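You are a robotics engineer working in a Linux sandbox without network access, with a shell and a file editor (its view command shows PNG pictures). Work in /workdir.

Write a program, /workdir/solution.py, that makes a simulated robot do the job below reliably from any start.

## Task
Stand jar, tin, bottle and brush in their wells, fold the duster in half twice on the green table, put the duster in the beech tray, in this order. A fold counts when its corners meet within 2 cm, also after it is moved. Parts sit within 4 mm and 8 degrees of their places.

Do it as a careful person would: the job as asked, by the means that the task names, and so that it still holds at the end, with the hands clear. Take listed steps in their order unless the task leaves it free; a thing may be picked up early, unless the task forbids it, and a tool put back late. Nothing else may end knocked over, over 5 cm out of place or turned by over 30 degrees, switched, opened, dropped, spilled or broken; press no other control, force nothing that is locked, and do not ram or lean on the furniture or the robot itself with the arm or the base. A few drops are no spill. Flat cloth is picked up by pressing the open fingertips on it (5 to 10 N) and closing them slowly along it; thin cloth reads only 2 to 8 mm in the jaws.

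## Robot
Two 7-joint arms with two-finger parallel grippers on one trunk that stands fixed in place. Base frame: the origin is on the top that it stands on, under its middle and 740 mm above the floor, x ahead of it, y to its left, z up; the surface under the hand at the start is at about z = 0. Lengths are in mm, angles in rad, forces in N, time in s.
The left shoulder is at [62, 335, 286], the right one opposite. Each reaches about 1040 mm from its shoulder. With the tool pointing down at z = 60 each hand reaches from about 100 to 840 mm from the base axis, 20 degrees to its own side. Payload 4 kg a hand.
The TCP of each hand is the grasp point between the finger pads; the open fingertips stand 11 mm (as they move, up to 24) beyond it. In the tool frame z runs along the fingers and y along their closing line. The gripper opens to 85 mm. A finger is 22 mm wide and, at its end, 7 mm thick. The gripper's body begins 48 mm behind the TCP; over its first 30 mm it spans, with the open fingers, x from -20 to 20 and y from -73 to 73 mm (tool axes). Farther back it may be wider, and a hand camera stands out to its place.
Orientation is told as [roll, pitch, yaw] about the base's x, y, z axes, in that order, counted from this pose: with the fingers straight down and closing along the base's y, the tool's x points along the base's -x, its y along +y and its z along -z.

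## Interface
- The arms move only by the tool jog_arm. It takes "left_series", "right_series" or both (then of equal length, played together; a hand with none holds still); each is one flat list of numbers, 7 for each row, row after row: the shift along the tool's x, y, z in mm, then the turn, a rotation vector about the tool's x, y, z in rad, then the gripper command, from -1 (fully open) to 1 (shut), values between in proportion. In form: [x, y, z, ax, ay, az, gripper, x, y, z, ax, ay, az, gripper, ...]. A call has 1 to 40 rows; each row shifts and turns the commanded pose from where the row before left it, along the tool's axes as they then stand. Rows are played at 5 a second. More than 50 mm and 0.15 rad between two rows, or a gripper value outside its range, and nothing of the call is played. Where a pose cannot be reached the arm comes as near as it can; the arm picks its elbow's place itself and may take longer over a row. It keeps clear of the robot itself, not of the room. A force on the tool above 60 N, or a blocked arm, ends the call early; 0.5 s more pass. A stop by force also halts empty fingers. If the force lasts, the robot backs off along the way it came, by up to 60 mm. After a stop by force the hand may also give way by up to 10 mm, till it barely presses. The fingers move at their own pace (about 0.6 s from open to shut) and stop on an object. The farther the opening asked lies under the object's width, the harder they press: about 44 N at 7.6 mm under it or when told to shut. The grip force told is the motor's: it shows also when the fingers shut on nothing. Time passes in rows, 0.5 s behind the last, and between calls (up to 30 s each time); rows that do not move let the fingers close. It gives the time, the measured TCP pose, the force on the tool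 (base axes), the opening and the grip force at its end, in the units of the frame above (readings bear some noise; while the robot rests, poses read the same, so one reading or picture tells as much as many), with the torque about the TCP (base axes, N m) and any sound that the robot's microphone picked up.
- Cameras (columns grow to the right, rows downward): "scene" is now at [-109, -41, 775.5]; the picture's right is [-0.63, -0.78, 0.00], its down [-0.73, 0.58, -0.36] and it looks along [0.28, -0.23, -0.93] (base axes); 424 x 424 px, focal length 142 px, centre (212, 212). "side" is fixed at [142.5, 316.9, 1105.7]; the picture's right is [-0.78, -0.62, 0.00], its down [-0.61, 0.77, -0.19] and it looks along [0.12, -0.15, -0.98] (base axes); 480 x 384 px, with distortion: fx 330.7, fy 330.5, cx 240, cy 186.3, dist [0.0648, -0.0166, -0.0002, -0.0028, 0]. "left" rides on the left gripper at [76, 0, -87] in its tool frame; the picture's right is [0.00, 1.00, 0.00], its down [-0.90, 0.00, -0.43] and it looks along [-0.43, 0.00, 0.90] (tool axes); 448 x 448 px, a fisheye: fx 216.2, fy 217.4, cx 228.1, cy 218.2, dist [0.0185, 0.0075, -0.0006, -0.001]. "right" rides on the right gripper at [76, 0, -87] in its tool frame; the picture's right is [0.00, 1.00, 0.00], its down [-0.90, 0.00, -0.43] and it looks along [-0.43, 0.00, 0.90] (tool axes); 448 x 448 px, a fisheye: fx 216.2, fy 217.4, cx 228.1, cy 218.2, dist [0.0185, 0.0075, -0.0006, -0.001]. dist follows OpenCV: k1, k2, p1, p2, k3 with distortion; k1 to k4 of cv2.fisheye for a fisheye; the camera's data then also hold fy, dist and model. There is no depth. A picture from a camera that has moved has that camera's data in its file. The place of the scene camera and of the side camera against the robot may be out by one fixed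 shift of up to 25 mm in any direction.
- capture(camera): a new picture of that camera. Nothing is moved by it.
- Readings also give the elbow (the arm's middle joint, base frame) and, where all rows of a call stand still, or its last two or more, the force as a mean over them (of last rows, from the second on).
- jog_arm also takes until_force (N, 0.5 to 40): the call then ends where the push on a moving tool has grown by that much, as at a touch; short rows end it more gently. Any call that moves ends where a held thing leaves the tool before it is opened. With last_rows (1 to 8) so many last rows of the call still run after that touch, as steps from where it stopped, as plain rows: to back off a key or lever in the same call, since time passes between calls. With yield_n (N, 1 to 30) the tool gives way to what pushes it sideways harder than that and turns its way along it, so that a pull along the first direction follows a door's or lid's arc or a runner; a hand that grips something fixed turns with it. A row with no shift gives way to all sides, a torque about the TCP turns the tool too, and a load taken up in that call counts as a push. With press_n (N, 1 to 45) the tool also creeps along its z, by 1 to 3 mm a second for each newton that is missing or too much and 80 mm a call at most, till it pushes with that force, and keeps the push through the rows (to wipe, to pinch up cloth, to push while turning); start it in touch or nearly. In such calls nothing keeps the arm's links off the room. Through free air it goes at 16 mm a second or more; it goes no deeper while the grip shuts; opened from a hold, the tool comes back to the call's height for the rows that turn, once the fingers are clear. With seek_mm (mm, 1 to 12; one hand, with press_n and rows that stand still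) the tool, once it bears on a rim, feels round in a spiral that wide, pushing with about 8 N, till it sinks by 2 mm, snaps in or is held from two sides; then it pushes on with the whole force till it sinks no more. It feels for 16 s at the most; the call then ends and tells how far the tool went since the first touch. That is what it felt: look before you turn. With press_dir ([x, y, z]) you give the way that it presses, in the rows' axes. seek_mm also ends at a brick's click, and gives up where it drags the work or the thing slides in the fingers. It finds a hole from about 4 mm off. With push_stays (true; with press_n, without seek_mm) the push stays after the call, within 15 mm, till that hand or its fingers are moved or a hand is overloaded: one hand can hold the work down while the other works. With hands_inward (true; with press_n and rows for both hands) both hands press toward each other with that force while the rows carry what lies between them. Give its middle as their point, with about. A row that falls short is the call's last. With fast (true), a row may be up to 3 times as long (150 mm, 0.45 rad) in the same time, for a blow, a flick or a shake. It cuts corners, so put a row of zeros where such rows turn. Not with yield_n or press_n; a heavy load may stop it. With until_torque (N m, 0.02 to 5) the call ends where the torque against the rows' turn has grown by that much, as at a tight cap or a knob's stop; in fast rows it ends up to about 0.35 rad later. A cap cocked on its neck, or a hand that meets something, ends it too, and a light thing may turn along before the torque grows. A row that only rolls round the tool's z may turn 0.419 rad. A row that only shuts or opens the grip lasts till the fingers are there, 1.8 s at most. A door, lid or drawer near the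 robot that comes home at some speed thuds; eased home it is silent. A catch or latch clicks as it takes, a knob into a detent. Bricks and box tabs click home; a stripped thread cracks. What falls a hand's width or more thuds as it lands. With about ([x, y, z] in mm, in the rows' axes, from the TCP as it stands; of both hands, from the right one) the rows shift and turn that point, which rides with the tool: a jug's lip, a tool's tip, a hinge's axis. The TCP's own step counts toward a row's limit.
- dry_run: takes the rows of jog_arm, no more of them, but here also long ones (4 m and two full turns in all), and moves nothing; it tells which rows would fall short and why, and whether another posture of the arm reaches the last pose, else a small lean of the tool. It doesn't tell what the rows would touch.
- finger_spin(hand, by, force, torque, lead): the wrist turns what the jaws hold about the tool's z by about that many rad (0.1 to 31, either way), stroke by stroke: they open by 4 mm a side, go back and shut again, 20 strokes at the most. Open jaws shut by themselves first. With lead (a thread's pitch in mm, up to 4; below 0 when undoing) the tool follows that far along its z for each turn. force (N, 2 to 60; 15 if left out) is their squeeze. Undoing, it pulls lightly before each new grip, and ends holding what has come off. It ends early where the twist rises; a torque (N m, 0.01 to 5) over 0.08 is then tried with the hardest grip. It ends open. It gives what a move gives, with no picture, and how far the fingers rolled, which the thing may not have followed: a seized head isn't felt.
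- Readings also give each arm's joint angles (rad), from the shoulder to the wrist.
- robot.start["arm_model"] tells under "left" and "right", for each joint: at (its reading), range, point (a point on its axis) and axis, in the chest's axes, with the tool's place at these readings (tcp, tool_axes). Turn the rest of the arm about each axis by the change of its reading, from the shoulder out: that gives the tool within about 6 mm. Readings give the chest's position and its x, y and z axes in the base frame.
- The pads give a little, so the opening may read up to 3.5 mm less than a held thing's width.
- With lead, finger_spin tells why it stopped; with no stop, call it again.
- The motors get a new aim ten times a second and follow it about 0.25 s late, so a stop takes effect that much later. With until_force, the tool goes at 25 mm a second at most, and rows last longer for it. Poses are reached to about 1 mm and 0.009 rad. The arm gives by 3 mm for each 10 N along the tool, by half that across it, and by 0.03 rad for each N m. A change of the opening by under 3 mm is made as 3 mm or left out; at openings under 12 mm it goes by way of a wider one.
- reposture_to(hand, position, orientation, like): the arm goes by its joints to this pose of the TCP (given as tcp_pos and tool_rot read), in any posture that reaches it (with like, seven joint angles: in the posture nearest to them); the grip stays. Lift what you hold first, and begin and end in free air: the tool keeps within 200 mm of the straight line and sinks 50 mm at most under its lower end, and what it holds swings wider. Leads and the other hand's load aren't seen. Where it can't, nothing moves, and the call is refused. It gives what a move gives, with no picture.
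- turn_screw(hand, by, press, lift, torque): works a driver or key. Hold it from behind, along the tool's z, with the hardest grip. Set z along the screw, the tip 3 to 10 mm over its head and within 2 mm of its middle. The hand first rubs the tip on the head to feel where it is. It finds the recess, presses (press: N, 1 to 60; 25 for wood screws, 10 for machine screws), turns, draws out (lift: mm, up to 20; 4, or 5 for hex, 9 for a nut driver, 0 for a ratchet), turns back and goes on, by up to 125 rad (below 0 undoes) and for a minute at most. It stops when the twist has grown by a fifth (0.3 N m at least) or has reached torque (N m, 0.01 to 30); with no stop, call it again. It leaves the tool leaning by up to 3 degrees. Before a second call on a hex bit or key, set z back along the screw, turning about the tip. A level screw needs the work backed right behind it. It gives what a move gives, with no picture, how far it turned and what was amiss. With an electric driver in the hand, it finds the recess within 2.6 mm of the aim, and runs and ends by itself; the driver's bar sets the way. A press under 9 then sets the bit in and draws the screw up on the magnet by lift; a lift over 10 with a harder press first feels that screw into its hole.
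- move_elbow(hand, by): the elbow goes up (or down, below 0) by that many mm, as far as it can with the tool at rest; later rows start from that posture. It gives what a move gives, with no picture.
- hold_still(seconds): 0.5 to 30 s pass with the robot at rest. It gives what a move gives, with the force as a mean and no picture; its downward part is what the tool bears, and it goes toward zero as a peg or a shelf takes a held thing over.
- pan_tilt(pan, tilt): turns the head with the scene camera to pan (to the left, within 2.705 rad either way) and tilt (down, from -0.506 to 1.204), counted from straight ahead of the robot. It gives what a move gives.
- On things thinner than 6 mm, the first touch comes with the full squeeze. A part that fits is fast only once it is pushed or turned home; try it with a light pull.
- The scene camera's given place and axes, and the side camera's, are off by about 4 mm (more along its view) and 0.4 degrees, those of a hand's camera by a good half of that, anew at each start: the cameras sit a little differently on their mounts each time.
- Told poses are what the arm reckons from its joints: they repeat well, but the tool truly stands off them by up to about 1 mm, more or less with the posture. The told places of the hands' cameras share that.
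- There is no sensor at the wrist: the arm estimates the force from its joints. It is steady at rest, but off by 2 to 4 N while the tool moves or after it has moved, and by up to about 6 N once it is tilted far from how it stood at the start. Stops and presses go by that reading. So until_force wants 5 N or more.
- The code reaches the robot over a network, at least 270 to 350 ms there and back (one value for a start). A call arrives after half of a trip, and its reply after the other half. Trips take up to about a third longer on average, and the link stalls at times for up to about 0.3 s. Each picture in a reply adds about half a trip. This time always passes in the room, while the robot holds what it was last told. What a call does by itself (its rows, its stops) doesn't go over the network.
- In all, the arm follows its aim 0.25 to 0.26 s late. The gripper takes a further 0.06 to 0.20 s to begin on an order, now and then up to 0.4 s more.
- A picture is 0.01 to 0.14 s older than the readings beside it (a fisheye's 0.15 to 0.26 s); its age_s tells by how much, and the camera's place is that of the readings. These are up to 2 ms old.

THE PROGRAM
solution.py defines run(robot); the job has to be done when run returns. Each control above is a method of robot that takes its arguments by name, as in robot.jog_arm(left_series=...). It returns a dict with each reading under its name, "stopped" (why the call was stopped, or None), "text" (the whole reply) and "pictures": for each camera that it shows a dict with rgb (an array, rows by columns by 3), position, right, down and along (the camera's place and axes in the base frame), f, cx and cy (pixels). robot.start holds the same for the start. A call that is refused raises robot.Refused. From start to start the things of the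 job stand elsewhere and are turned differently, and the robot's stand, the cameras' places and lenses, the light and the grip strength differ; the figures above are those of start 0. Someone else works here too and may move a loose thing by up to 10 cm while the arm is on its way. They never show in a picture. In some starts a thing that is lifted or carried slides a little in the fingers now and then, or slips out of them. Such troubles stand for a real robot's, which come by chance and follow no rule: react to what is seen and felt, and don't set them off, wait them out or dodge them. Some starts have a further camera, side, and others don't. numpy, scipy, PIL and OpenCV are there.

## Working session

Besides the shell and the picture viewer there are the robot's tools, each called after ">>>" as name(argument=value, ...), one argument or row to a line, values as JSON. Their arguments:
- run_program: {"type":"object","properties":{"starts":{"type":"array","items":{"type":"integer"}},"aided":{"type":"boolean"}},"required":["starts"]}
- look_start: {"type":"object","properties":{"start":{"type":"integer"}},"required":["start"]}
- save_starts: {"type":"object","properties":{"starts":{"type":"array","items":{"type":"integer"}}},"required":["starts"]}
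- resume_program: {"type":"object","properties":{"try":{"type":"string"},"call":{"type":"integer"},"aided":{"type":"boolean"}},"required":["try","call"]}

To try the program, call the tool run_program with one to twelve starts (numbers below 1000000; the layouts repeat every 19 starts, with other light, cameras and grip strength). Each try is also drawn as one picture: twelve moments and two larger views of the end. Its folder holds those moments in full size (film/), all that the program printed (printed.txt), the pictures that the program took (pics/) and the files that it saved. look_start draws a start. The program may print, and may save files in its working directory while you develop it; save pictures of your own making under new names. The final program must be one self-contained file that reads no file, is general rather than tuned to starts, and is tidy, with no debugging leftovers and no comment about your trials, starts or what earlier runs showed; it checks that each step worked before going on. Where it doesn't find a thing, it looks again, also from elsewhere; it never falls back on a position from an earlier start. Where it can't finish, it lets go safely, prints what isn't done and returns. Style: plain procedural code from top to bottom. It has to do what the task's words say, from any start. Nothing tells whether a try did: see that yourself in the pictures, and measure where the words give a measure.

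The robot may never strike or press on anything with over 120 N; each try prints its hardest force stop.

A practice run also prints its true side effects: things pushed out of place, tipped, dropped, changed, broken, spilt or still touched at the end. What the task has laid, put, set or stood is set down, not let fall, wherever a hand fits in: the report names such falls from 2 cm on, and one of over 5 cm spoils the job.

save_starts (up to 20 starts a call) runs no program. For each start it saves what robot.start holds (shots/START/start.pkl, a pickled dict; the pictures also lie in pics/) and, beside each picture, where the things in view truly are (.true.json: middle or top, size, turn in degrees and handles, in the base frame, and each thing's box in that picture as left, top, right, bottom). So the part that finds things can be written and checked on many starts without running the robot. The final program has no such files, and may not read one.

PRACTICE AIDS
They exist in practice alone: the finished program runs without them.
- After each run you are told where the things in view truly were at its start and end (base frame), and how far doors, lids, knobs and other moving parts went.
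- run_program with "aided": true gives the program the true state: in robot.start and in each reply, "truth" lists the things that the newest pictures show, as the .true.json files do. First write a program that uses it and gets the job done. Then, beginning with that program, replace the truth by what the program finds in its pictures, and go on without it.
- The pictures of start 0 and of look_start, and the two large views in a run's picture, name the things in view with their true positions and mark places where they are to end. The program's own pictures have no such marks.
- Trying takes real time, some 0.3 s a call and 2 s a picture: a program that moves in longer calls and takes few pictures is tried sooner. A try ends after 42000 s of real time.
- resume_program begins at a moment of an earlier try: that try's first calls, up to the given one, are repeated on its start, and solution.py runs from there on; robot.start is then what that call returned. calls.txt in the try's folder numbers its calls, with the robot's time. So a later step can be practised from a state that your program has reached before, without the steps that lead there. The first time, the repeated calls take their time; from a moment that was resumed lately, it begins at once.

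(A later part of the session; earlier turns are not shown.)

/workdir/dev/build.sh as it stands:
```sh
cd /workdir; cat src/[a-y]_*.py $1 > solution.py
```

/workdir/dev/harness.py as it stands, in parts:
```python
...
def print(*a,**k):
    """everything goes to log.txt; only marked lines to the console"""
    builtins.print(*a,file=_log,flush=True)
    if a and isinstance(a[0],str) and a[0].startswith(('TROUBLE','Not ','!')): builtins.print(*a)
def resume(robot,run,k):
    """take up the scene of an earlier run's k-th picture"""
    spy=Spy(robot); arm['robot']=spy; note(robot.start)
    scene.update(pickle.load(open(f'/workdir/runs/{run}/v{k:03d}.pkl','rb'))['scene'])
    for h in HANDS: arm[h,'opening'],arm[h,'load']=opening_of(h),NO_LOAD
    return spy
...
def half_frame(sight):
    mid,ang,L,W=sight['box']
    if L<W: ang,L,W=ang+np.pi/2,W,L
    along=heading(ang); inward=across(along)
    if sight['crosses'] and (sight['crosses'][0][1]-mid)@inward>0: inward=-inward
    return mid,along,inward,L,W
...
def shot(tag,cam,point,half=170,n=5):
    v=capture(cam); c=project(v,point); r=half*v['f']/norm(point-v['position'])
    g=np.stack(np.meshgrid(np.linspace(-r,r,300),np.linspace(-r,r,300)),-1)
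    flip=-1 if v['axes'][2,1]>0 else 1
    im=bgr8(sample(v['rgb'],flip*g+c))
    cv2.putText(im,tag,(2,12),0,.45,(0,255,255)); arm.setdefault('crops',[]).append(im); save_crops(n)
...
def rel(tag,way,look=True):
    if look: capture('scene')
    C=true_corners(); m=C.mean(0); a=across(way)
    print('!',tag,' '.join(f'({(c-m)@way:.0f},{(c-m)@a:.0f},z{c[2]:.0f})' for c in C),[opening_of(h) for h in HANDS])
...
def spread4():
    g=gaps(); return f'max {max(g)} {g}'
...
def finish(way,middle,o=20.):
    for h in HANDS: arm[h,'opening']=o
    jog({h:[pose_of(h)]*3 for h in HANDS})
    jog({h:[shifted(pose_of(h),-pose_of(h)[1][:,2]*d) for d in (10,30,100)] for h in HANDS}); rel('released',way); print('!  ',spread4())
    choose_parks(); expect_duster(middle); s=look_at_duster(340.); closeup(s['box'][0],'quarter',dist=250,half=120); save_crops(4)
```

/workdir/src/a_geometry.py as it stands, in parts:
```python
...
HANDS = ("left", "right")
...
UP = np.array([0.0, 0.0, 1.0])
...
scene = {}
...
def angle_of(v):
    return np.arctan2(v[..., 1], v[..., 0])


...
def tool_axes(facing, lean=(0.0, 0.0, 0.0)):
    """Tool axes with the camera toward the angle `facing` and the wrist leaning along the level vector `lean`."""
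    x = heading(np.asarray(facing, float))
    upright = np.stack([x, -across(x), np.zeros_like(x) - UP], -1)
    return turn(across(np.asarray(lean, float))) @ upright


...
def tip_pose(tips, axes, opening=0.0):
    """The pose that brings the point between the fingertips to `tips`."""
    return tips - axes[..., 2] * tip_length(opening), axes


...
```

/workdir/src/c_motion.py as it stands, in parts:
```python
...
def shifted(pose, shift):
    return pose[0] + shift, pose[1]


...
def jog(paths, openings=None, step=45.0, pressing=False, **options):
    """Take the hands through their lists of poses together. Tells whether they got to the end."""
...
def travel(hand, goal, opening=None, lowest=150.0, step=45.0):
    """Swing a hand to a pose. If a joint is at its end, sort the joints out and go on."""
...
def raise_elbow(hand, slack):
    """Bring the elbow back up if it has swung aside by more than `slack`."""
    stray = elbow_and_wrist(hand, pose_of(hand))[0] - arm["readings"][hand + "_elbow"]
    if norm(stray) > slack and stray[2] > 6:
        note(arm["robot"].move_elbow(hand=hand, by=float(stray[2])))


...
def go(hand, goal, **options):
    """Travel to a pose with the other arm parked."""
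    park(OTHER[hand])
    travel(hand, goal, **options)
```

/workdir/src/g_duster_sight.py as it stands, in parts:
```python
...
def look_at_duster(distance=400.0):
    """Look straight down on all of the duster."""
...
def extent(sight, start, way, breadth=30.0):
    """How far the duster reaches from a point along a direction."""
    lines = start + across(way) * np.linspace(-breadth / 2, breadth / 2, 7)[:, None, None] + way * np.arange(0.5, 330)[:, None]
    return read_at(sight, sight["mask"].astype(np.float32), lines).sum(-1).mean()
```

```bash
cd /workdir; cat src/g_duster_sight.py src/h_duster_moves.py
```

```text
# ---------------------------------------------------------------- seeing the duster

# The duster is a square with a white stripe along each edge; near each corner two stripes cross.
DUSTER, HEM = 310.0, 22.0
CROSSES_APART = DUSTER - 2 * HEM
STRIPE_ANGLES = np.radians(np.arange(0, 180, 5))


def slid(image, offset):
    """The image of a 2 mm grid, read at this offset from each of its points."""
    matrix = np.float32([[1, 0, offset[1] / 2], [0, 1, offset[0] / 2]])
    return cv2.warpAffine(image, matrix, image.shape[::-1], flags=cv2.INTER_LINEAR | cv2.WARP_INVERSE_MAP)


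def read_at(sight, image, points):
    """The values of one of the sight's images at these points."""
    return sample(image, (np.asarray(points) - sight["points"][0, 0])[..., 1::-1] / 2)


def stripes_of(rgb, blue):
    """For each direction, how surely each point lies on a white stripe with blue cloth beside it."""
    red = np.log(rgb[..., 0] + 6)
    warmth = red - np.log(rgb[..., 2] + 6)
    maps = []
    for way in heading(STRIPE_ANGLES):
        lines = [sum(slid(image, way * s) for s in (-4, 0, 4)) / 3 for image in (red, warmth, blue)]
        reds, warmths, blues = ([slid(line, across(way) * s) for s in (-10, 10)] for line in lines)
        maps.append(np.clip((lines[0] - np.maximum(*reds)) / 0.3, 0, 1) * np.maximum(*blues)
                    * np.clip((lines[1] - np.minimum(*warmths) - 0.1) / 0.2, 0, 1) * above(-lines[1], -0.25, 0.05))
    return np.array(maps, np.float32)


def follow_stripe(sight, ridges, point, angle):
    """Points along the stripe from this point on, in this direction, 4 mm apart."""
    turns, asides = (a.ravel() for a in np.meshgrid(np.radians([0, -5, 5, -10, 10, -15, 15]), [0, -1, 1]))
    points, last_seen = [point], 0
    while len(points) - last_seen < 6 and len(points) < 85:
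        ways = heading(angle + turns)
        steps = points[-1] + 4 * ways + across(ways) * asides[:, None]
        row, column = np.clip((steps - sight["points"][0, 0])[:, :2].T / 2, 0, len(sight["points"]) - 1)
        layer = np.round((angle + turns) / STRIPE_ANGLES[1]) % len(STRIPE_ANGLES)
        scores = ndimage.map_coordinates(ridges, [layer, row, column], order=1)
        best = np.argmax(scores - 0.25 * np.abs(turns) - 0.01 * np.abs(asides)) if scores.max() > 0.33 else 0
        points.append(steps[best])
        angle += turns[best] / 2
        if scores[best] > 0.33:
            last_seen = len(points) - 1
    return points[:last_seen + 1]


def straight_part(trace):
    """The longest part of a trace that keeps to one direction."""
    ways = unit(trace[4:] - trace[:-4])
    for count in range(min(len(ways), int(DUSTER / 4) - 2), 0, -1):
        for first in range(len(ways) - count + 1):
            part = trace[first:first + count + 4]
            if (ways[first:first + count] @ unit(part[-1] - part[0])).min() > 0.85:
                return part
    return trace


def traces_of(sight):
    """The visible pieces of stripe, longest first, each as a row of points 4 mm apart."""
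    ridges = np.array([cv2.GaussianBlur(layer, (0, 0), 1.3) for layer in sight["stripes"]])
    strength = ridges.max(0) * ndimage.binary_dilation(sight["mask"], iterations=3)
    unused, traces = np.ones_like(strength), []
    for _ in range(30):
        index = np.unravel_index(np.argmax(strength * unused), strength.shape)
        if strength[index] * unused[index] < 0.55:
            break
        angle = np.angle(np.sum(ridges[(slice(None), *index)] ** 2 * np.exp(2j * STRIPE_ANGLES))) / 2
        point = at_height(sight["points"][index])
        trace = follow_stripe(sight, ridges, point, angle + np.pi)[::-1] + follow_stripe(sight, ridges, point, angle)[1:]
        trace = straight_part(np.array(trace))
        if len(trace) > 10 and read_at(sight, unused, trace).mean() > 0.4 and read_at(sight, strength, trace).mean() > 0.55:
            traces.append(trace)
        for near in (point, *trace):
            cv2.circle(unused, tuple(int(v) for v in np.round((near - sight["points"][0, 0])[1::-1] / 2)), 4, 0, -1)
    return sorted(traces, key=len, reverse=True)


def crosses_of(sight):
    """The corners that lie open, best first: (score, the cross's place, the two directions of its long arms)."""
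    stripes, count = sight["stripes"], len(STRIPE_ANGLES)
    arms = []
    for index, way in enumerate(heading(np.r_[STRIPE_ANGLES, STRIPE_ANGLES + np.pi])):
        exact = stripes[index % count]
        loose = ndimage.maximum_filter(np.max([stripes[(index + turn_by) % count] for turn_by in (-2, 0, 2)], 0), 3)
        long_arm = (slid(loose, way * 30) + slid(loose, way * 44)) / 2
        arms.append((slid(exact, way * -14) + 0.02) * (slid(exact, way * 14) + 0.02) * (0.15 + 0.85 * long_arm)
                    * (1 - 0.8 * slid(exact, way * -36)))
    scores = np.array([(arms[index] * arms[(index + count // 2) % (2 * count)]) ** 0.25 for index in range(2 * count)])
    best, turns = scores.max(0) * sight["mask"], scores.argmax(0)
    crosses = []
    while best.max() > 0.5 and len(crosses) < 5:
        index = np.unravel_index(np.argmax(best), best.shape)
        distance = norm(sight["points"] - sight["points"][index])
        weights = np.maximum(best - 0.6 * best[index], 0) * (distance < 7)
        way = heading(turns[index] * np.pi / count)
        crosses.append((float(best[index]), at_height(np.tensordot(weights, sight["points"], 2) / weights.sum()),
                        np.array([way, across(way)])))
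        best = best * (distance > 18)
    return crosses


def read_duster(view, middle, z=3.0):
    """What a view shows of the duster: its outline, its stripes and its open corners. None if it is not there."""
    points = grid(middle, 320, 2, z)
    pixels = project(view, points)
    seen = sample(view["free"], pixels) > 0.9
    blue = (sample(view["blue"], pixels) * (seen & (box_distance(points, scene["table"]) < 80))).astype(np.float32)
    sight = {"points": points, "view": view, "stripes": stripes_of(sample(view["rgb"], pixels), blue)}
    disc = cv2.getStructuringElement(cv2.MORPH_ELLIPSE, (9, 9))
    mask = cv2.morphologyEx(cv2.medianBlur((blue > 0.5).astype(np.uint8), 3), cv2.MORPH_CLOSE, disc)
    sight["mask"] = mask = ndimage.binary_fill_holes(largest_part(mask))
    sight["area"] = 4.0 * mask.sum() / DUSTER ** 2
    if sight["area"] < 0.05:
        return None
    sight["whole"] = seen[ndimage.binary_dilation(mask, iterations=3)].all() and not (mask[[0, -1]].any() or mask[:, [0, -1]].any())
    sight["outline"] = at_height(points[mask & ~ndimage.binary_erosion(mask)])
    centre, size, degrees = cv2.minAreaRect(sight["outline"][:, :2].astype(np.float32))
    sight["box"] = at_height(centre), math.radians(degrees), *size
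    sight["crosses"], sight["traces"] = crosses_of(sight), traces_of(sight)
    return sight


def look_at_duster(distance=400.0):
    """Look straight down on all of the duster."""
    sight = None
    for attempt in range(4):
        middle = scene["solids"]["duster"][0][0]
        sight = read_duster(look_at(middle, distance + 40 * attempt, [hand for hand in HANDS if (hand, "mount") in scene]), middle)
        if sight is None:
            find_duster(sweep_table(), scene["table"][0], 750)
            continue
        scene["solids"]["duster"] = sight["box"], 60.0
        if sight["whole"] and norm(sight["box"][0] - middle) < distance / 4:
            break
    if sight is None:
        raise Trouble("the duster cannot be made out")
    report(sight)  # DEBUG
    return sight


def extent(sight, start, way, breadth=30.0):
    """How far the duster reaches from a point along a direction."""
    lines = start + across(way) * np.linspace(-breadth / 2, breadth / 2, 7)[:, None, None] + way * np.arange(0.5, 330)[:, None]
    return read_at(sight, sight["mask"].astype(np.float32), lines).sum(-1).mean()


# ---------------------------------------------------------------- handling the duster

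PINCH_OPENING = 38.0
DICE = np.random.default_rng(0)
LEANS = np.arange(-1.2, 1.21, 0.1)
# The way of the fingertips when hanging cloth is laid down: the share of the run still to go, and of the hanging length.
LAY_CURVE = np.array([(1.0, 1.15), (0.88, 1.03), (0.61, 0.83), (0.33, 0.47), (0.1, 0.17), (0.0, 0.0)])


def reaching(hand, tips, facing, lean, way):
    """The poses with shut fingertips at `tips` that lean by `lean`, and along `way` as far as reach demands."""
    leans = lean[..., None, :] + way[..., None, :] * LEANS[:, None]
    costs = (strain(hand, tip_pose(tips[..., None, :], tool_axes(facing[..., None], leans))) + 0.4 * LEANS ** 2
             + 9 * (norm(leans) > 0.72 + tips[..., 2:] / 600))
    return tip_pose(tips, tool_axes(facing, lean + way * LEANS[np.argmin(costs, -1)][..., None]))


def holding(hand, tips, facing, lean=np.zeros(3)):
    """The poses that hold cloth at `tips`."""
    return reaching(hand, tips, facing, lean, unit(at_height(tips - SHOULDER[hand])))


def pinching(hand, tips, facing, lean=np.zeros(3)):
    """The poses that pinch cloth under `tips`: they lean only so that both fingertips stay level."""
    return reaching(hand, at_height(tips, ground(tips)), facing, lean, heading(facing))


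def hand_cost(hand, poses):
    """How hard these poses are for one arm near the cloth; from 1 on they should not be tried."""
    points = in_base(poses, hand_hull(PINCH_OPENING)[::3])
    return (strain(hand, poses) + tight(room_gap(hand, poses), 10, 50) + 0.3 * norm(lean_of(poses[1])) ** 2
            + tight(things_gap(points, ("duster", "board")), 8, 30)
            + tight(things_gap(points, set(scene["solids"]) - {"board"}), -1, 2))


def footing_cost(poses):
    """How badly the open fingertips stand at these poses: both should be on the table, and at one height."""
    tips = tips_of(poses)[..., None, :] + poses[1][..., None, :, 1] * np.array([-26, 0, 26])[:, None]
    heights = np.array([ground(tips, margin) for margin in (-10, 10)])
    return np.ptp(heights, axis=(0, -1)) / 6 + tight(-box_distance(tips, scene["table"]).max(-1), 0, 10)


def pair_cost(poses):
    """How hard these poses are for both arms together."""
    return (np.maximum(*(hand_cost(hand, poses[hand]) for hand in HANDS))
            + tight(arm_gap("left", poses["left"], poses["right"]), 0, 50))


def reach_cost(hand, points):
    """A rough and quick measure of how hard it is for a hand to work at these points."""
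    offset = at_height(points - SHOULDER[hand])
    return tight(norm(offset), 170, 330) + tight(-norm(offset), -860, -620) + tight(SIDE[hand] * angle_of(offset), -1.55, -1.2)


def lying_cost(points):
    """How bad it is for cloth to lie at these points."""
    tall = np.min([box_distance(points, scene["solids"][name][0]) for name in ("holder", "tray")], 0)
    costs = (tight(tall, 0, 35) + tight(feet_gap(points), -5, 30) + 0.5 * tight(-box_distance(points, scene["table"]), -15, 35)
             + 0.4 * np.minimum(tight(box_distance(points, scene["solids"]["board"][0]), -10, 20), 1.5))
    return costs.max(-1) + costs.mean(-1)


def lanes(length, width, hands):
    """Free lanes in reach of the hands: the middles of their front ends, their directions and their costs."""
    ends = grid(scene["table"][0], 750, 20).reshape(-1, 3)
    ends = ends[(ends[:, 0] > 60) & (lying_cost(ends[:, None]) < 2) & (np.max([reach_cost(hand, ends) for hand in hands], 0) < 1.5)]
    back, aside = (a.ravel()[:, None] for a in np.meshgrid(np.linspace(-HEM, length, 9), np.linspace(-width / 2, width / 2, 7)))
    ways = heading(np.arange(36) * np.pi / 18)
    costs = np.array([lying_cost(ends[:, None] - way * back + across(way) * aside) for way in ways])
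    return np.broadcast_to(ends, costs.shape + (3,)), np.broadcast_to(ways[:, None], costs.shape + (3,)), costs


def best_lanes(ends, ways, costs, each):
    """Keep the cheapest few lanes of each direction."""
    chosen = np.arange(len(costs))[:, None], np.argsort(costs, 1)[:, :each]
    good = costs[chosen] < costs.min() + 3
    return ends[chosen][good], ways[chosen][good], costs[chosen][good]


def laying_tips(ends, ways, hang, run):
    """The stations of the fingertips on the lanes."""
    return at_height(ends[..., None, :] - ways[..., None, :] * run * LAY_CURVE[:, :1], np.maximum(hang * LAY_CURVE[:, 1], 11.0))


def tips_of(pose):
    return pose[0] + pose[1][..., 2] * tip_length(0.0)


def holds(hand):
    return arm[hand, "opening"] < 1 and opening_of(hand) > 0.5


def pinch(poses, depth, width=PINCH_OPENING):
    """Press the open fingertips on the cloth at these poses, and shut them slowly."""
    def at(hand, height, opening):
        axes = poses[hand][1]
        return tip_pose(tips_of(poses[hand]) + UP * (height + 11 * abs(axes[2, 0])), axes, opening)

    hands = list(poses)
    if len(hands) == 1:
        park(OTHER[hands[0]])
    else:
        hands.sort(key=lambda hand: -arm_gap(hand, at(hand, 90, width), pose_of(OTHER[hand])))
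        if arm_gap(hands[0], at(hands[0], 90, width), pose_of(hands[1])) < 100:
            park(hands[1])
    for hand in hands:
        travel(hand, at(hand, 90, width), opening=width)
        raise_elbow(hand, 80)
    jog({hand: [at(hand, 30, width)] for hand in hands})
    levels = dict.fromkeys(hands, -depth)
    if not jog({hand: [at(hand, -depth, width)] for hand in hands}, pressing=True, until_force=16):
        for hand in hands:
            move(hand, at(hand, -depth, width), until_force=6)
            levels[hand] = max(pose_of(hand)[0][2] - at(hand, 0, width)[0][2] - 2, -depth)
    print("pressed", levels, [arm["readings"][hand + "_contact_force"][2] for hand in hands])  # DEBUG
    shares = (1.0, 0.7, 0.4, 0.0, 0.0, 0.0)
    jog({hand: [at(hand, levels[hand] + 0.6 * depth * (1 - share), width * share) for share in shares] for hand in hands},
        {hand: [width * share for share in shares] for hand in hands}, pressing=True)
    jog({hand: [at(hand, levels[hand] + height, 0.0) for height in (4, 8, 25)] for hand in hands})
    print("lifted", [opening_of(hand) for hand in hands])  # DEBUG
    arm["lifted"] = [opening_of(hand) for hand in hands]  # DEBUG
    for hand in hands:
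        if not holds(hand):
            raise Trouble(f"the {hand} hand has not caught the duster")


def carry(paths, step):
    """Take the cloth through the hands' poses. If one of two hands loses it, the other goes on."""
    for _ in range(3):
        jog({hand: list(zip(*path)) for hand, path in paths.items()}, step=step)
        if not any(holds(hand) for hand in paths):
            raise Trouble("the duster has slipped out of the fingers")
        misses = np.max([norm(path[0] - pose_of(hand)[0]) for hand, path in paths.items()], 0)
        if misses[-1] < 12:
            return
        print("carry", arm["readings"]["stopped"], misses.round())  # DEBUG
        ahead = min(np.argmin(misses) + 1, len(misses) - 1)
        paths = {hand: (path[0][ahead:], path[1][ahead:]) for hand, path in paths.items()}


def let_go(hands):
    """Set the cloth down, open the fingers and draw them out of it."""
    for _ in hands:
        heights = {hand: tips_of(pose_of(hand))[2] - ground(tips_of(pose_of(hand))) for hand in hands}
        if max(heights.values()) > 20:
            jog({hand: [shifted(pose_of(hand), UP * min(14 - heights[hand], 0))] for hand in hands}, until_force=8)
    for hand in hands:
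        arm[hand, "opening"] = 30.0
    jog({hand: [shifted(pose_of(hand), UP * height) for height in (0, 0, 2, 25, 60, 100)] for hand in hands})


def expect_duster(middle):
    scene["solids"]["duster"] = (at_height(middle), 0.0, 250.0, 250.0), 60.0


def hang_and_lay(points, point_costs):
    """Lift the duster at one of these points until it hangs, and draw it out on the table where both hands reach it."""
    hang = 1.25 * DUSTER
    points, point_costs, facings = np.repeat(points, 12, 0), np.repeat(point_costs, 12), np.tile(np.arange(12) * np.pi / 6, len(points))
    options = []
    for hand in HANDS:
        takes = pinching(hand, points, facings)
        take_costs = (hand_cost(hand, takes) + 0.03 * wrap(facings - angle_of(points - SHOULDER[hand])) ** 2
                      + footing_cost(takes))
        take = np.argmin(take_costs + point_costs)
        if take_costs[take] > 4:
            continue
        ends, ways, costs = lanes(hang + 20, 190, [hand])
        waists = [ends - ways * 0.6 * hang + across(ways) * aside for aside in (-100, 100)]
        costs = costs + sum(reach_cost(each, waist) for each in HANDS for waist in waists) / 2
        ends, ways, costs = best_lanes(ends, ways, costs + reach_cost(hand, ends) + reach_cost(hand, ends - ways * hang), 4)
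        tips = laying_tips(ends, ways, hang, hang + 90)
        costs = costs + take_costs[take] + point_costs[take] + DICE.uniform(0, 0.3, len(costs))
        for quarter in range(4):
            facing = angle_of(ways)[:, None] + quarter * np.pi / 2
            paths = holding(hand, tips, facing + 0 * tips[..., 0])
            spins = wrap(facing - angle_of(tips - SHOULDER[hand]))
            total = costs + np.max(hand_cost(hand, paths) + 0.03 * spins ** 2, -1)
            best = np.argmin(total)
            options.append((total[best], hand, (takes[0][take], takes[1][take]), (paths[0][best], paths[1][best]),
                            ends[best] - ways[best] * hang / 2))
    if not options:
        raise Trouble("no hand can get at the duster")
    cost, hand, take, path, middle = min(options, key=lambda option: option[0])
    print("hang", hand, round(cost, 2), tips_of(take).round(), "->", tips_of(path)[[0, -1]].round().tolist())  # DEBUG
    pinch({hand: take}, 1.0)
    heights = np.linspace(80, hang + 130, 6)
    inward = np.linspace(tips_of(take), scene["solids"]["duster"][0][0], 6)
    carry({hand: holding(hand, at_height(inward, heights), np.full(6, facing_of(take[1])))}, 40)
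    over = holding(hand, at_height(tips_of(path)[0], heights[-1]), np.array(facing_of(path[1][0])))
    travel(hand, over, lowest=min(over[0][2], pose_of(hand)[0][2]), step=40)
    carry({hand: path}, 30)
    let_go([hand])
    expect_duster(middle)


def pair_takes(points, inwards, style):
    """The ways to pinch at two points, from which the directions `inwards` lead toward each other.

    Each is: its cost, the index of the left hand's point, the hands' spins against those directions, and their poses.
    """
    takes = []
    for first, spins in itertools.product((0, 1), itertools.product((0, np.pi), repeat=2)):
        poses = {hand: pinching(hand, points[index], angle_of(inwards[index]) + spin, -style["apart"] * inwards[index])
                 for hand, index, spin in zip(HANDS, (first, 1 - first), spins)}
        takes.append((pair_cost(poses) + sum(footing_cost(pose) for pose in poses.values()), first, spins, poses))
    return takes


def line_cost(middles, ways, style):
    """How hard it is to pinch at both ends of these lines."""
    points = middles - ways * style["span"] / 2, middles + ways * style["span"] / 2
    return np.min([take[0] for take in pair_takes(points, (ways, -ways), style)], 0)


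def plan_pair(points, inwards, body, style, next_cost):
    """Plan to lift the cloth at two points, stretch it and lay it on a lane.

    The cloth on the side `body` of the points is to trail behind them.
    """
    span, hang, run = style["span"], style["hang"], style["run"]
    takes = sorted(pair_takes(points, inwards, style), key=lambda take: take[0])
    best = {"cost": np.inf}
    if takes[0][0] > 3:
        return best
    ends, ways, costs = lanes(max(0.88 * run, hang), style["width"], HANDS)
    for back in (0, 0.88 * run):
        sides = [ends - ways * back + across(ways) * sign * span / 2 for sign in (1, -1)]
        costs = costs + np.minimum(*(reach_cost("left", a) + reach_cost("right", b) for a, b in (sides, sides[::-1]))) / 2
    ends, ways, costs = best_lanes(ends, ways, costs + norm(ends - np.mean(points, 0)) / 3000, 4)
    costs = costs + next_cost(ends, ways)
    lay = laying_tips(ends, ways, hang, run)
    shares = np.linspace(0, 1, 6)[:-1, None]
    trail = -ways[:, None] * style["trail"] * np.r_[0 * shares, 1 - LAY_CURVE[:, :1]]
    top = at_height(np.mean(points, 0) + unit(body) * style["draw"], lay[0, 0, 2])
    arch = UP * 90 * (norm(lay[:, :1] - top) > 250)[..., None] * (shares > 0)
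    middles = np.concatenate([top + (lay[:, :1] - top) * shares + arch, lay], 1)
    for take_cost, first, spins, poses in takes[:4]:
        if take_cost + costs.min() > best["cost"]:
            break
        line = unit(points[first] - points[1 - first])
        swings = wrap(angle_of(across(ways) * np.sign(across(line) @ body)) - angle_of(line))
        lines = heading(angle_of(line) + swings[:, None] * np.r_[shares[:, 0], np.ones(len(LAY_CURVE))])
        paths = {hand: holding(hand, middles + lines * SIDE[hand] * span / 2, angle_of(-lines * SIDE[hand]) + spin,
                               lines * SIDE[hand] * style["apart"] + trail) for hand, spin in zip(HANDS, spins)}
        hem = (middles - UP * hang)[:, :5, None] + lines[:, :5, None] * np.linspace(-0.5, 0.5, 7)[:, None] * style["width"]
        total = (take_cost + costs + 1.5 * pair_cost(paths).max(-1) + 0.05 * np.abs(swings)
                 + sum(np.sum((lean_of(path[1][:, -1]) - trail[:, -1]) * ways, -1) ** 2 for path in paths.values())
                 + np.max(tight(things_gap(hem, ("duster", "board", "tray")), 0, 25) + tight(feet_gap(hem).min(-1), -10, 30), -1))
        index = np.argmin(total)
        if total[index] < best["cost"]:
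            best = dict(style, cost=total[index], take=poses, middle=ends[index] - ways[index] * hang / 2, way=ways[index],
                        lines=lines[index], paths={hand: (path[0][index], path[1][index]) for hand, path in paths.items()})
    return best


def span_of(poses):
    return norm(tips_of(poses["left"]) - tips_of(poses["right"]))


def lift_and_lay(plan):
    """Pinch with both hands, lift the cloth until it hangs, stretch it until it is taut, and lay it on its lane."""
    def stations(first, last, span):
        slack = plan["lines"][first:last] * (plan["span"] - span) / 2
        return {hand: (path[0][first:last] - SIDE[hand] * slack, path[1][first:last]) for hand, path in plan["paths"].items()}

    print("pair", round(plan["cost"], 2), round(plan["span"]), [tips_of(plan["take"][hand]).round().tolist() for hand in HANDS], "->",  # DEBUG
          [tips_of(plan["paths"][hand])[-1].round().tolist() for hand in HANDS], plan["way"].round(2))  # DEBUG
    pinch(plan["take"], plan["depth"])
    span = min(span_of(plan["take"]), plan["span"])
    carry(stations(0, 1, span), 30)
    if span < plan["span"] - 5:
        jog({hand: list(zip(*path)) for hand, path in stations(0, 1, plan["span"]).items()}, until_force=5)
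        span = span_of({hand: pose_of(hand) for hand in HANDS}) - 6 * bool(arm["readings"]["stopped"])
        print("taut", round(span), arm["readings"]["stopped"])  # DEBUG
    carry(stations(1, 6, span), 30)
    carry(stations(6, None, span), 22)
    let_go(HANDS)
    expect_duster(plan["middle"])
```

```bash
cd /workdir; cat src/i_duster.py; cat dev/x8.py
```

```text
# ---------------------------------------------------------------- spreading, folding and putting away

# How two hands lift and lay the cloth: the distance between them, the cloth's width and hanging length, the run of the
# lay, how far they draw back as they lift, how far the wrists lean apart and trail, and how deep the fingertips press.
SPREAD = dict(span=206.0, width=DUSTER, hang=DUSTER - 32, run=DUSTER + 60, draw=90.0, apart=0.0, trail=0.45, depth=1.0)
FIRST_FOLD = dict(span=278.0, width=DUSTER, hang=150.0, run=255.0, draw=0.0, apart=0.0, trail=0.0, depth=1.0)
SECOND_FOLD = dict(span=117.0, width=DUSTER / 2, hang=150.0, run=255.0, draw=0.0, apart=0.25, trail=0.0, depth=2.5)
# A pinch creases the cloth, so it keeps this far from the crosses.
CORNER_CLEARANCE = 30.0


def flat_square(sight):
    """The four crosses in their order round the duster if it lies flat, else None."""
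    if len(sight["crosses"]) < 4:
        return None
    places = np.array([cross[1] for cross in sight["crosses"][:4]])
    places = places[np.argsort(angle_of(places - places.mean(0)))]
    sides, diagonals = norm(places - np.roll(places, 1, 0)), norm(places[:2] - places[2:])
    print("square", sides.round(), diagonals.round())  # DEBUG
    return places if np.abs(sides - CROSSES_APART).max() < 9 and abs(diagonals[0] - diagonals[1]) < 14 else None


def clear_part(sight, trace):
    """The part of a trace that is neither near its ends nor near a corner."""
    clear = np.all([norm(trace - cross[1]) > CORNER_CLEARANCE for cross in sight["crosses"]] + [np.ones(len(trace))], 0)
    usable = 5 + np.flatnonzero(clear[5:-5])
    return trace[usable[0]:usable[-1] + 1] if len(usable) else trace[:0]


def edge_holds(sight):
    """Pairs of points that seem to lie on one edge, best first: (cost, points, their ways to each other, span)."""
    pairs = []
    for trace in sight["traces"]:
        part = clear_part(sight, trace)
        excess = max(len(part) - int(SPREAD["span"] / 4), 0) // 2
        part = part[excess:len(part) - excess]
        if len(part) > 27:
            span = 4.0 * (len(part) - 1)
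            inwards = unit(part[8] - part[0]), unit(part[-9] - part[-1])
            pairs.append(((SPREAD["span"] - span) / 50, (part[0], part[-1]), inwards, span))
    for (score_a, a, arms_a), (score_b, b, arms_b) in itertools.combinations(sight["crosses"], 2):
        line = unit(b - a)
        inwards = arms_a[np.argmax(arms_a @ line)], arms_b[np.argmax(arms_b @ -line)]
        points = a + inwards[0] * CORNER_CLEARANCE, b + inwards[1] * CORNER_CLEARANCE
        straight = min(inwards[0] @ line, inwards[1] @ -line)
        if 110 < norm(points[1] - points[0]) < SPREAD["span"] + 10 and straight > 0.75:
            pairs.append((2.4 - score_a - score_b + 4 * (1 - straight), points, inwards, SPREAD["span"]))
    return sorted(((cost + DICE.uniform(0, 0.4), *rest) for cost, *rest in pairs), key=lambda pair: pair[0])


def loose_ends(sight):
    """Points to lift the duster by, and their costs: best are those on a stripe and far from its middle."""
    inner = at_height(sight["points"][ndimage.binary_erosion(sight["mask"], iterations=6)][::25])
    parts = [clear_part(sight, trace) for trace in sight["traces"]]
    ends = [part[index] for part in parts if len(part) for index in (0, -1)]
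    ends += [place + way * CORNER_CLEARANCE for _, place, ways in sight["crosses"] for way in ways]
    points = np.concatenate([inner, np.reshape(ends, (-1, 3))])
    costs = (np.arange(len(points)) < len(inner)) - norm(points - sight["box"][0]) / 200
    return points, costs + DICE.uniform(0, 0.4, len(points))


def plan_spread(sight):
    """The best plan to open the duster further with both hands."""
    def next_cost(ends, ways):
        middles = ends - ways * CROSSES_APART / 2
        return np.minimum(*(line_cost(middles, line, FIRST_FOLD) for line in (ways, across(ways))))

    best = {"cost": np.inf}
    for cost, points, inwards, span in edge_holds(sight)[:4]:
        if cost + 0.3 < best["cost"]:
            side = across(unit(points[1] - points[0]))
            body = side * np.sign(side @ (at_height(sight["points"][sight["mask"]].mean(0)) - np.mean(points, 0)))
            plan = plan_pair(points, inwards, body, dict(SPREAD, span=span, apart=0.25 * (span < 160)), next_cost)
            print("edge", round(span), round(cost, 2), round(plan["cost"], 2))  # DEBUG
            best = min(best, dict(plan, cost=plan["cost"] + cost), key=lambda option: option["cost"])
    return best


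def release_duster():
    """After a mishap: set the cloth down and lift the hands clear."""
    shut = [hand for hand in HANDS if arm[hand, "opening"] < 1]
    if shut:
        expect_duster(np.mean([pose_of(hand)[0] for hand in shut], 0))
    if any(holds(hand) for hand in shut):
        let_go(shut)
    for hand in HANDS:
        move(hand, (at_height(pose_of(hand)[0], max(pose_of(hand)[0][2], 160)), pose_of(hand)[1]), opening=PINCH_OPENING)


def spread_duster():
    """Work the duster until it lies flat. Gives its four crosses."""
    for _ in range(14):
        try:
            sight = look_at_duster()
            square = flat_square(sight)
            if square is not None:
                return square
            plan = plan_spread(sight)
            if plan["cost"] < 8:
                lift_and_lay(plan)
            else:
                hang_and_lay(*loose_ends(sight))
        except Trouble as trouble:
            print(f"Looking again: {trouble}.")
            release_duster()
    raise Trouble("the duster could not be spread")


def plan_fold(lines, bias, style, next_cost):
    """The cloth is to hang from one of these middle lines, so that its halves fall together, and be laid down like that.

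    The half that comes to lie on top gains length as it is laid, so it is given less by `bias`.
    """
    plans = []
    for (a, b), sign in itertools.product(lines, (1, -1)):
        line = unit(b - a)
        upper = across(line) * sign
        plans.append(plan_pair((a + upper * bias, b + upper * bias), (line, -line), upper, dict(style, span=norm(b - a)), next_cost))
    plan = min(plans, key=lambda option: option["cost"])
    if plan["cost"] > 8:
        raise Trouble("the hands cannot fold the duster where it lies")
    return plan


def plan_first_fold(square, bias):
    def next_cost(ends, ways):
        return line_cost(ends - ways * DUSTER / 4, ways, SECOND_FOLD)

    lines = []
    for corners in (square, np.roll(square, 1, 0)):
        a, b = corners[:2].mean(0), corners[2:].mean(0)
        lines.append((a - 6 * unit(b - a), b + 6 * unit(b - a)))
    return plan_fold(lines, bias, FIRST_FOLD, next_cost)


def plan_second_fold(line, bias):
    def next_cost(ends, ways):
        return reach_cost("left", ends) + 2 * lying_cost((ends - ways * DUSTER / 4)[:, None])

    return plan_fold([line], bias, SECOND_FOLD, next_cost)


def half_fold(sight):
    """Measure the duster after the first fold. Gives the two points of its middle line at which to pinch."""
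    pairs = [(a[1], b[1], a[2].sum(0) + b[2].sum(0)) for a, b in itertools.combinations(sight["crosses"], 2)
             if abs(norm(a[1] - b[1]) - CROSSES_APART) < 10]
    if not pairs:
        raise Trouble("the first fold has no straight open edge")
    a, b, body = pairs[0]
    along = unit(b - a)
    inward = across(along) * np.sign(across(along) @ body)
    middle = (a + b) / 2
    depths = [extent(sight, middle + along * s, inward) for s in (-100, 0, 100)]
    hems = [extent(sight, middle + along * s, -inward) for s in (-100, 0, 100)]
    ends = [[extent(sight, middle + inward * s, along * sign) for sign in (-1, 1)] for s in (25, 95)]
    print("half", round(norm(b - a)), np.round(depths, 1), np.round(hems, 1), np.round(ends).tolist())  # DEBUG
    shifts = [(far - near) / 2 for near, far in ends]
    return (middle + along * shifts[0] + inward * (max(0, 2 * (depths[1] - 131)) - HEM + 18),
            middle + along * shifts[1] + inward * (depths[1] - 22))


def tray_edges():
    box = scene["solids"]["tray"][0]
    return np.concatenate([box_edges((*box[:2], *np.subtract(box[2:], wall)), TRAY_TOP) for wall in (0, 10)])


def look_at_tray():
    """Look straight down on the tray and fit its rim."""
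    for _ in range(3):
        middle = scene["solids"]["tray"][0][0]
        view = look_at(middle + UP * TRAY_TOP, 320, [hand for hand in HANDS if (hand, "mount") in scene])
        find_tray([view], middle, 300)
        middle, angle = scene["solids"]["tray"][0][:2]
        contrast, shift, swing = snap(view, tray_edges(), middle, 10.0, 0.06)
        print("tray", round(contrast, 2), (middle + shift).round(), round(math.degrees(angle + swing), 1))  # DEBUG
        if contrast > 0.6:
            scene["solids"]["tray"] = (middle + shift, angle + swing, *TRAY_SIZE), TRAY_TOP
            return
    raise Trouble("the tray cannot be made out")


def fold_edge(sight, way):
    """The middle of the quartered duster's edge that lies about in this direction, and that edge's outward direction."""
    middle, angle = sight["box"][:2]
    outward = max(heading(angle + np.arange(4) * np.pi / 2), key=lambda each: each @ way)
    return middle + outward * extent(sight, middle, outward, 60.0), outward


def carry_to_tray(edge, outward, inset, width):
    """Pinch the folded duster at the middle of its thick edge, and lay it in the tray."""
    tray, angle = scene["solids"]["tray"][0][:2]
    hang, options = DUSTER / 2 - 10, []
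    for hand, spin, quarter in itertools.product(HANDS, (-np.pi / 2, np.pi / 2), range(4)):
        way = heading(angle + quarter * np.pi / 2)
        take = pinching(hand, edge - outward * inset, angle_of(outward) + spin)
        tips = laying_tips(tray + way * (DUSTER / 4 - 12), way, hang, 230.0) + UP * np.array([26, 26, 22, 14, 8, TRAY_FLOOR])[:, None]
        path = holding(hand, tips, np.full(len(tips), angle_of(way) + spin))
        hem = at_height(tips[:3, None] + across(way) * np.linspace(-80, 80, 5)[:, None], 20.0).reshape(-1, 3)
        spins = wrap(angle_of(way) + spin - angle_of(tips - SHOULDER[hand]))
        cost = (hand_cost(hand, take) + footing_cost(take) + np.max(strain(hand, path) + tight(room_gap(hand, path), 10, 50))
                + 0.03 * np.max(spins ** 2) + 2 * (lean_of(path[1][-1]) @ way) ** 2 + 0.3 * norm(lean_of(path[1][-1])) ** 2
                + tight(things_gap(hem, ("duster", "board", "tray")), 0, 25) + tight(feet_gap(hem).min(), -10, 30))
        options.append((cost, hand, take, path, way))
    cost, hand, take, path, way = min(options, key=lambda option: option[0])
    print("to tray", hand, round(cost, 2), way.round(2), lean_of(path[1][-1]).round(2))  # DEBUG
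    if cost > 5:
        raise Trouble("no hand can take the duster from there to the tray")
    pinch({hand: take}, 1.0, width)
    heights = np.linspace(60, hang + 130, 5)
    inward = np.linspace(tips_of(take), edge - outward * DUSTER / 4, 5)
    carry({hand: holding(hand, at_height(inward, heights), np.full(5, facing_of(take[1])))}, 25)
    over = holding(hand, at_height(tips_of(path)[0], heights[-1]), np.array(facing_of(path[1][0])))
    travel(hand, over, lowest=min(over[0][2], pose_of(hand)[0][2]), step=30)
    carry({hand: path}, 20)
    let_go([hand])
    expect_duster(tray)
    return way
import json
def gaps():
    C=true_corners(); return [round(float(norm(C[i]-C[j]))) for i in range(4) for j in range(i)]
def rec(stage,way,**k):
    C=true_corners(); o=np.argsort(-C[:,2])
    d=dict(stage=stage,v=arm['robot'].k,t=arm['readings']['time_s'],way=np.round(way,3).tolist(),C=C.tolist(),lifted=arm.get('lifted'),**k)
    open('rec.jsonl','a').write(json.dumps(d)+'\n')
def leans(p): return [round(float(-lean_of(p['paths'][h][1][-1])@p['way']),2) for h in HANDS]
def run(robot):
    spy=Spy(robot); spy.quiet=True; R=np.random.default_rng(int(abs(robot.start['left_tcp_pos'][0])*10)); out=[]
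    begin(spy)
    try:
        stand_in_wells(); clock('items')
        for h in HANDS: calibrate(h)
        while arm['readings']['time_s']<LIMIT:
            try:
                square=spread_duster(); clock('flat'); rec('flat',[0,0,0]); out.append(f'F{arm["readings"]["time_s"]:.0f}')
                b=float(R.choice([3,6])); p=plan_first_fold(square,b); lift_and_lay(p)
                s=look_at_duster(340.); rec('half',p['way'],bias=b,lean=leans(p),cost=p['cost']); out.append(f'h{sorted(gaps())[1]}')
                b=float(R.choice([8,14])); p=plan_second_fold(half_fold(s),b); lift_and_lay(p)
                look_at_tray()
                s=look_at_duster(260.); rec('quarter',p['way'],bias=b,lean=leans(p),cost=p['cost']); out.append(f'q{max(gaps())}')
                inset,width=[(14,38),(20,55)][R.integers(2)]
                way=carry_to_tray(*fold_edge(s,p['way']),inset,width)
                s=look_at_duster(260.); rec('tray',way,inset=inset,width=width); out.append(f't{max(gaps())}')
            except Trouble as t:
                print('Again:',t); out.append('x'); release_duster()
    except Trouble as t: print('TROUBLE',t)
    except Exception: print('TROUBLE',traceback.format_exc()[-600:])
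    clock('end'); print('!',*out)
LIMIT=1300
```

View /workdir/runs/057_start11/crops.png

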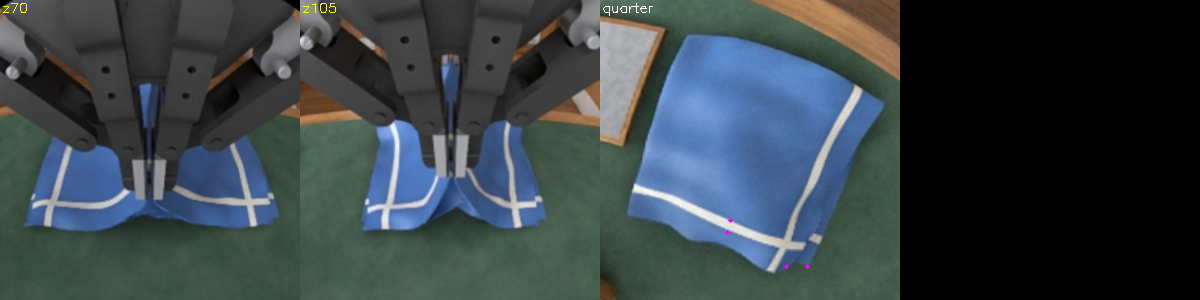

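```bash
cd /workdir; cat > dev/x20.py <<'EOF'
X,Y=np.eye(3)[:2]; Z0=np.zeros(3)
PEAK,RUN,WM,WF=148,240,30,30
def run(robot):
    spy=resume(robot,'045_start11',12); spy.quiet=True
    sight=look_at_duster(340.); mid,along,inward,L,W=half_frame(sight); along=along*np.sign(along[1])
    edge=mid-inward*extent(sight,mid,-inward); fold=mid+inward*extent(sight,mid,inward)
    P={'left':edge+inward*14,'right':fold-inward*11}; F={'left':angle_of(-inward),'right':angle_of(inward)}; Wd={'left':WM,'right':WF}; out={'left':-inward,'right':inward}
    H=lambda h,y,z,o=0,lean=0.,lead=0.: tip_pose(P[h]+along*y+UP*z,tool_axes(F[h],out[h]*lean+along*lead),o)
    scene['solids'].pop('duster'); go('left',shifted(H('left',0,90,WM),-inward*70),opening=WM); raise_elbow('left',40)
    travel('right',H('right',0,90,WF),opening=WF); raise_elbow('right',40)
    jog({h:[H(h,0,20,Wd[h])] for h in HANDS}); jog({h:[H(h,0,-.5,Wd[h])]*2 for h in HANDS},pressing=True,step=8.)
    sh=(.8,.6,.4,.2,0,0,0)
    jog({h:[H(h,0,-.5+.6*(1-s),Wd[h]*s) for s in sh] for h in HANDS},{h:[Wd[h]*s for s in sh] for h in HANDS},pressing=True)
    jog({h:[H(h,0,z) for z in (4,8,25,70)] for h in HANDS},step=15)
    for y,z in [(0,120),(0,135),(0,PEAK),(30,PEAK),(60,PEAK-8),(120,PEAK*.8)]:
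        jog({h:[H(h,y,z,0,.15)] for h in HANDS},step=15); rel(f'{y},{z:.0f}',Y); shot(f'{y},{z:.0f}','left',mid+along*y+UP*z/2,150,4)
    path=[(.75*RUN,PEAK*.5),(.92*RUN,PEAK*.2),(RUN,14)]
    ok=jog({h:[H(h,y,z,0,.15,.3*y/RUN) for y,z in path] for h in HANDS},step=22); rel('laid',Y); print('!  ',spread4(),ok)
    finish(Y,mid+along*(RUN-75))
EOF
sh dev/build.sh "dev/harness.py dev/x20.py"
```

```text
(no output)
```

>>> resume_program(
  try="045_start11",
  call=185,
  aided=true,
)

```text
start 11: the program ran to its end; ended at 596 s after 38 calls; force stops 0; side effects: none; picture: runs/058_start11/film.png
truly, at the start (base frame, mm): oak holder middle [202.0, 147.0, 14.0], turned -98.0 degrees; beeswax jar middle [367.0, 343.0, 27.0], turned -50.0 degrees; polish tin middle [367.0, 101.0, 43.0], turned 75.0 degrees; oil bottle middle [447.0, 40.0, 15.0], turned -172.0 degrees; stubby brush middle [394.0, 178.0, 53.0], turned -104.0 degrees; duster middle [140.0, 775.0, 23.0], its own corners [[94.0, 778.0, 1.0], [145.0, 854.0, 5.0], [211.0, 844.0, 2.0], [98.0, 695.0, 4.0]], 17% lying open; green table top [115.0, 260.0, 0.0], turned 90.0 degrees; beech tray top [399.0, 795.0, 4.0], turned 92.0 degrees; polish board middle [389.0, 184.0, 4.0], turned 94.0 degrees; beech tray middle [399.0, 795.0, 13.0], turned 92.0 degrees
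truly, at the end (base frame, mm): oak holder middle [203.0, 147.0, 14.0], turned -98.0 degrees; beeswax jar middle [212.0, 215.0, 35.0], turned 76.0 degrees; polish tin middle [205.0, 161.0, 43.0], turned 111.0 degrees; oil bottle middle [198.0, 112.0, 50.0], turned 174.0 degrees; stubby brush middle [192.0, 69.0, 53.0], turned -82.0 degrees; duster middle [395.0, 11.0, 8.0], its own corners [[375.0, -102.0, 1.0], [313.0, -53.0, 4.0], [304.0, -53.0, 1.0], [411.0, -31.0, 1.0]], 32% lying open; green table top [115.0, 260.0, 0.0], turned 90.0 degrees; beech tray top [399.0, 795.0, 4.0], turned 92.0 degrees; polish board middle [389.0, 184.0, 4.0], turned 94.0 degrees
! 0,120 (-93,-11,z1) (-66,8,z1) (77,14,z5) (82,-10,z1) [1.5, 1.9]
! 0,135 (-82,-14,z1) (-54,12,z1) (66,18,z4) (70,-16,z1) [1.5, 1.9]
! 0,148 (-73,-24,z1) (-36,25,z1) (39,33,z1) (71,-35,z1) [1.5, 1.9]
! 30,148 (-66,-26,z1) (-19,28,z1) (26,34,z1) (59,-35,z1) [1.5, 1.9]
! 60,140 (-60,-26,z1) (-14,28,z1) (18,34,z1) (56,-36,z1) [1.5, 1.9]
! 120,118 (-54,-18,z1) (-3,32,z1) (15,32,z1) (41,-46,z1) [1.5, 1.9]
! laid (-41,-25,z1) (7,37,z5) (7,46,z1) (28,-59,z1) [1.5, 1.9]
!   max 107 [79, 86, 10, 77, 98, 107] True
! released (-42,-24,z1) (7,38,z4) (7,47,z1) (29,-60,z1) [19.8, 20.1]
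!   max 109 [79, 86, 9, 80, 100, 109]
```

View /workdir/runs/058_start11/crops.png

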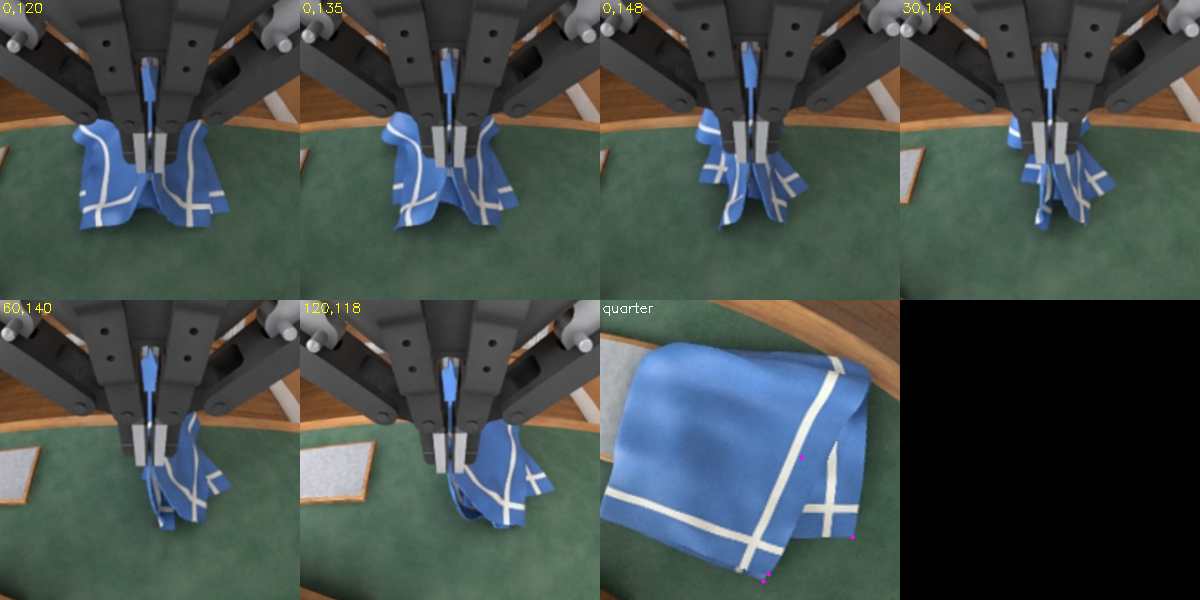

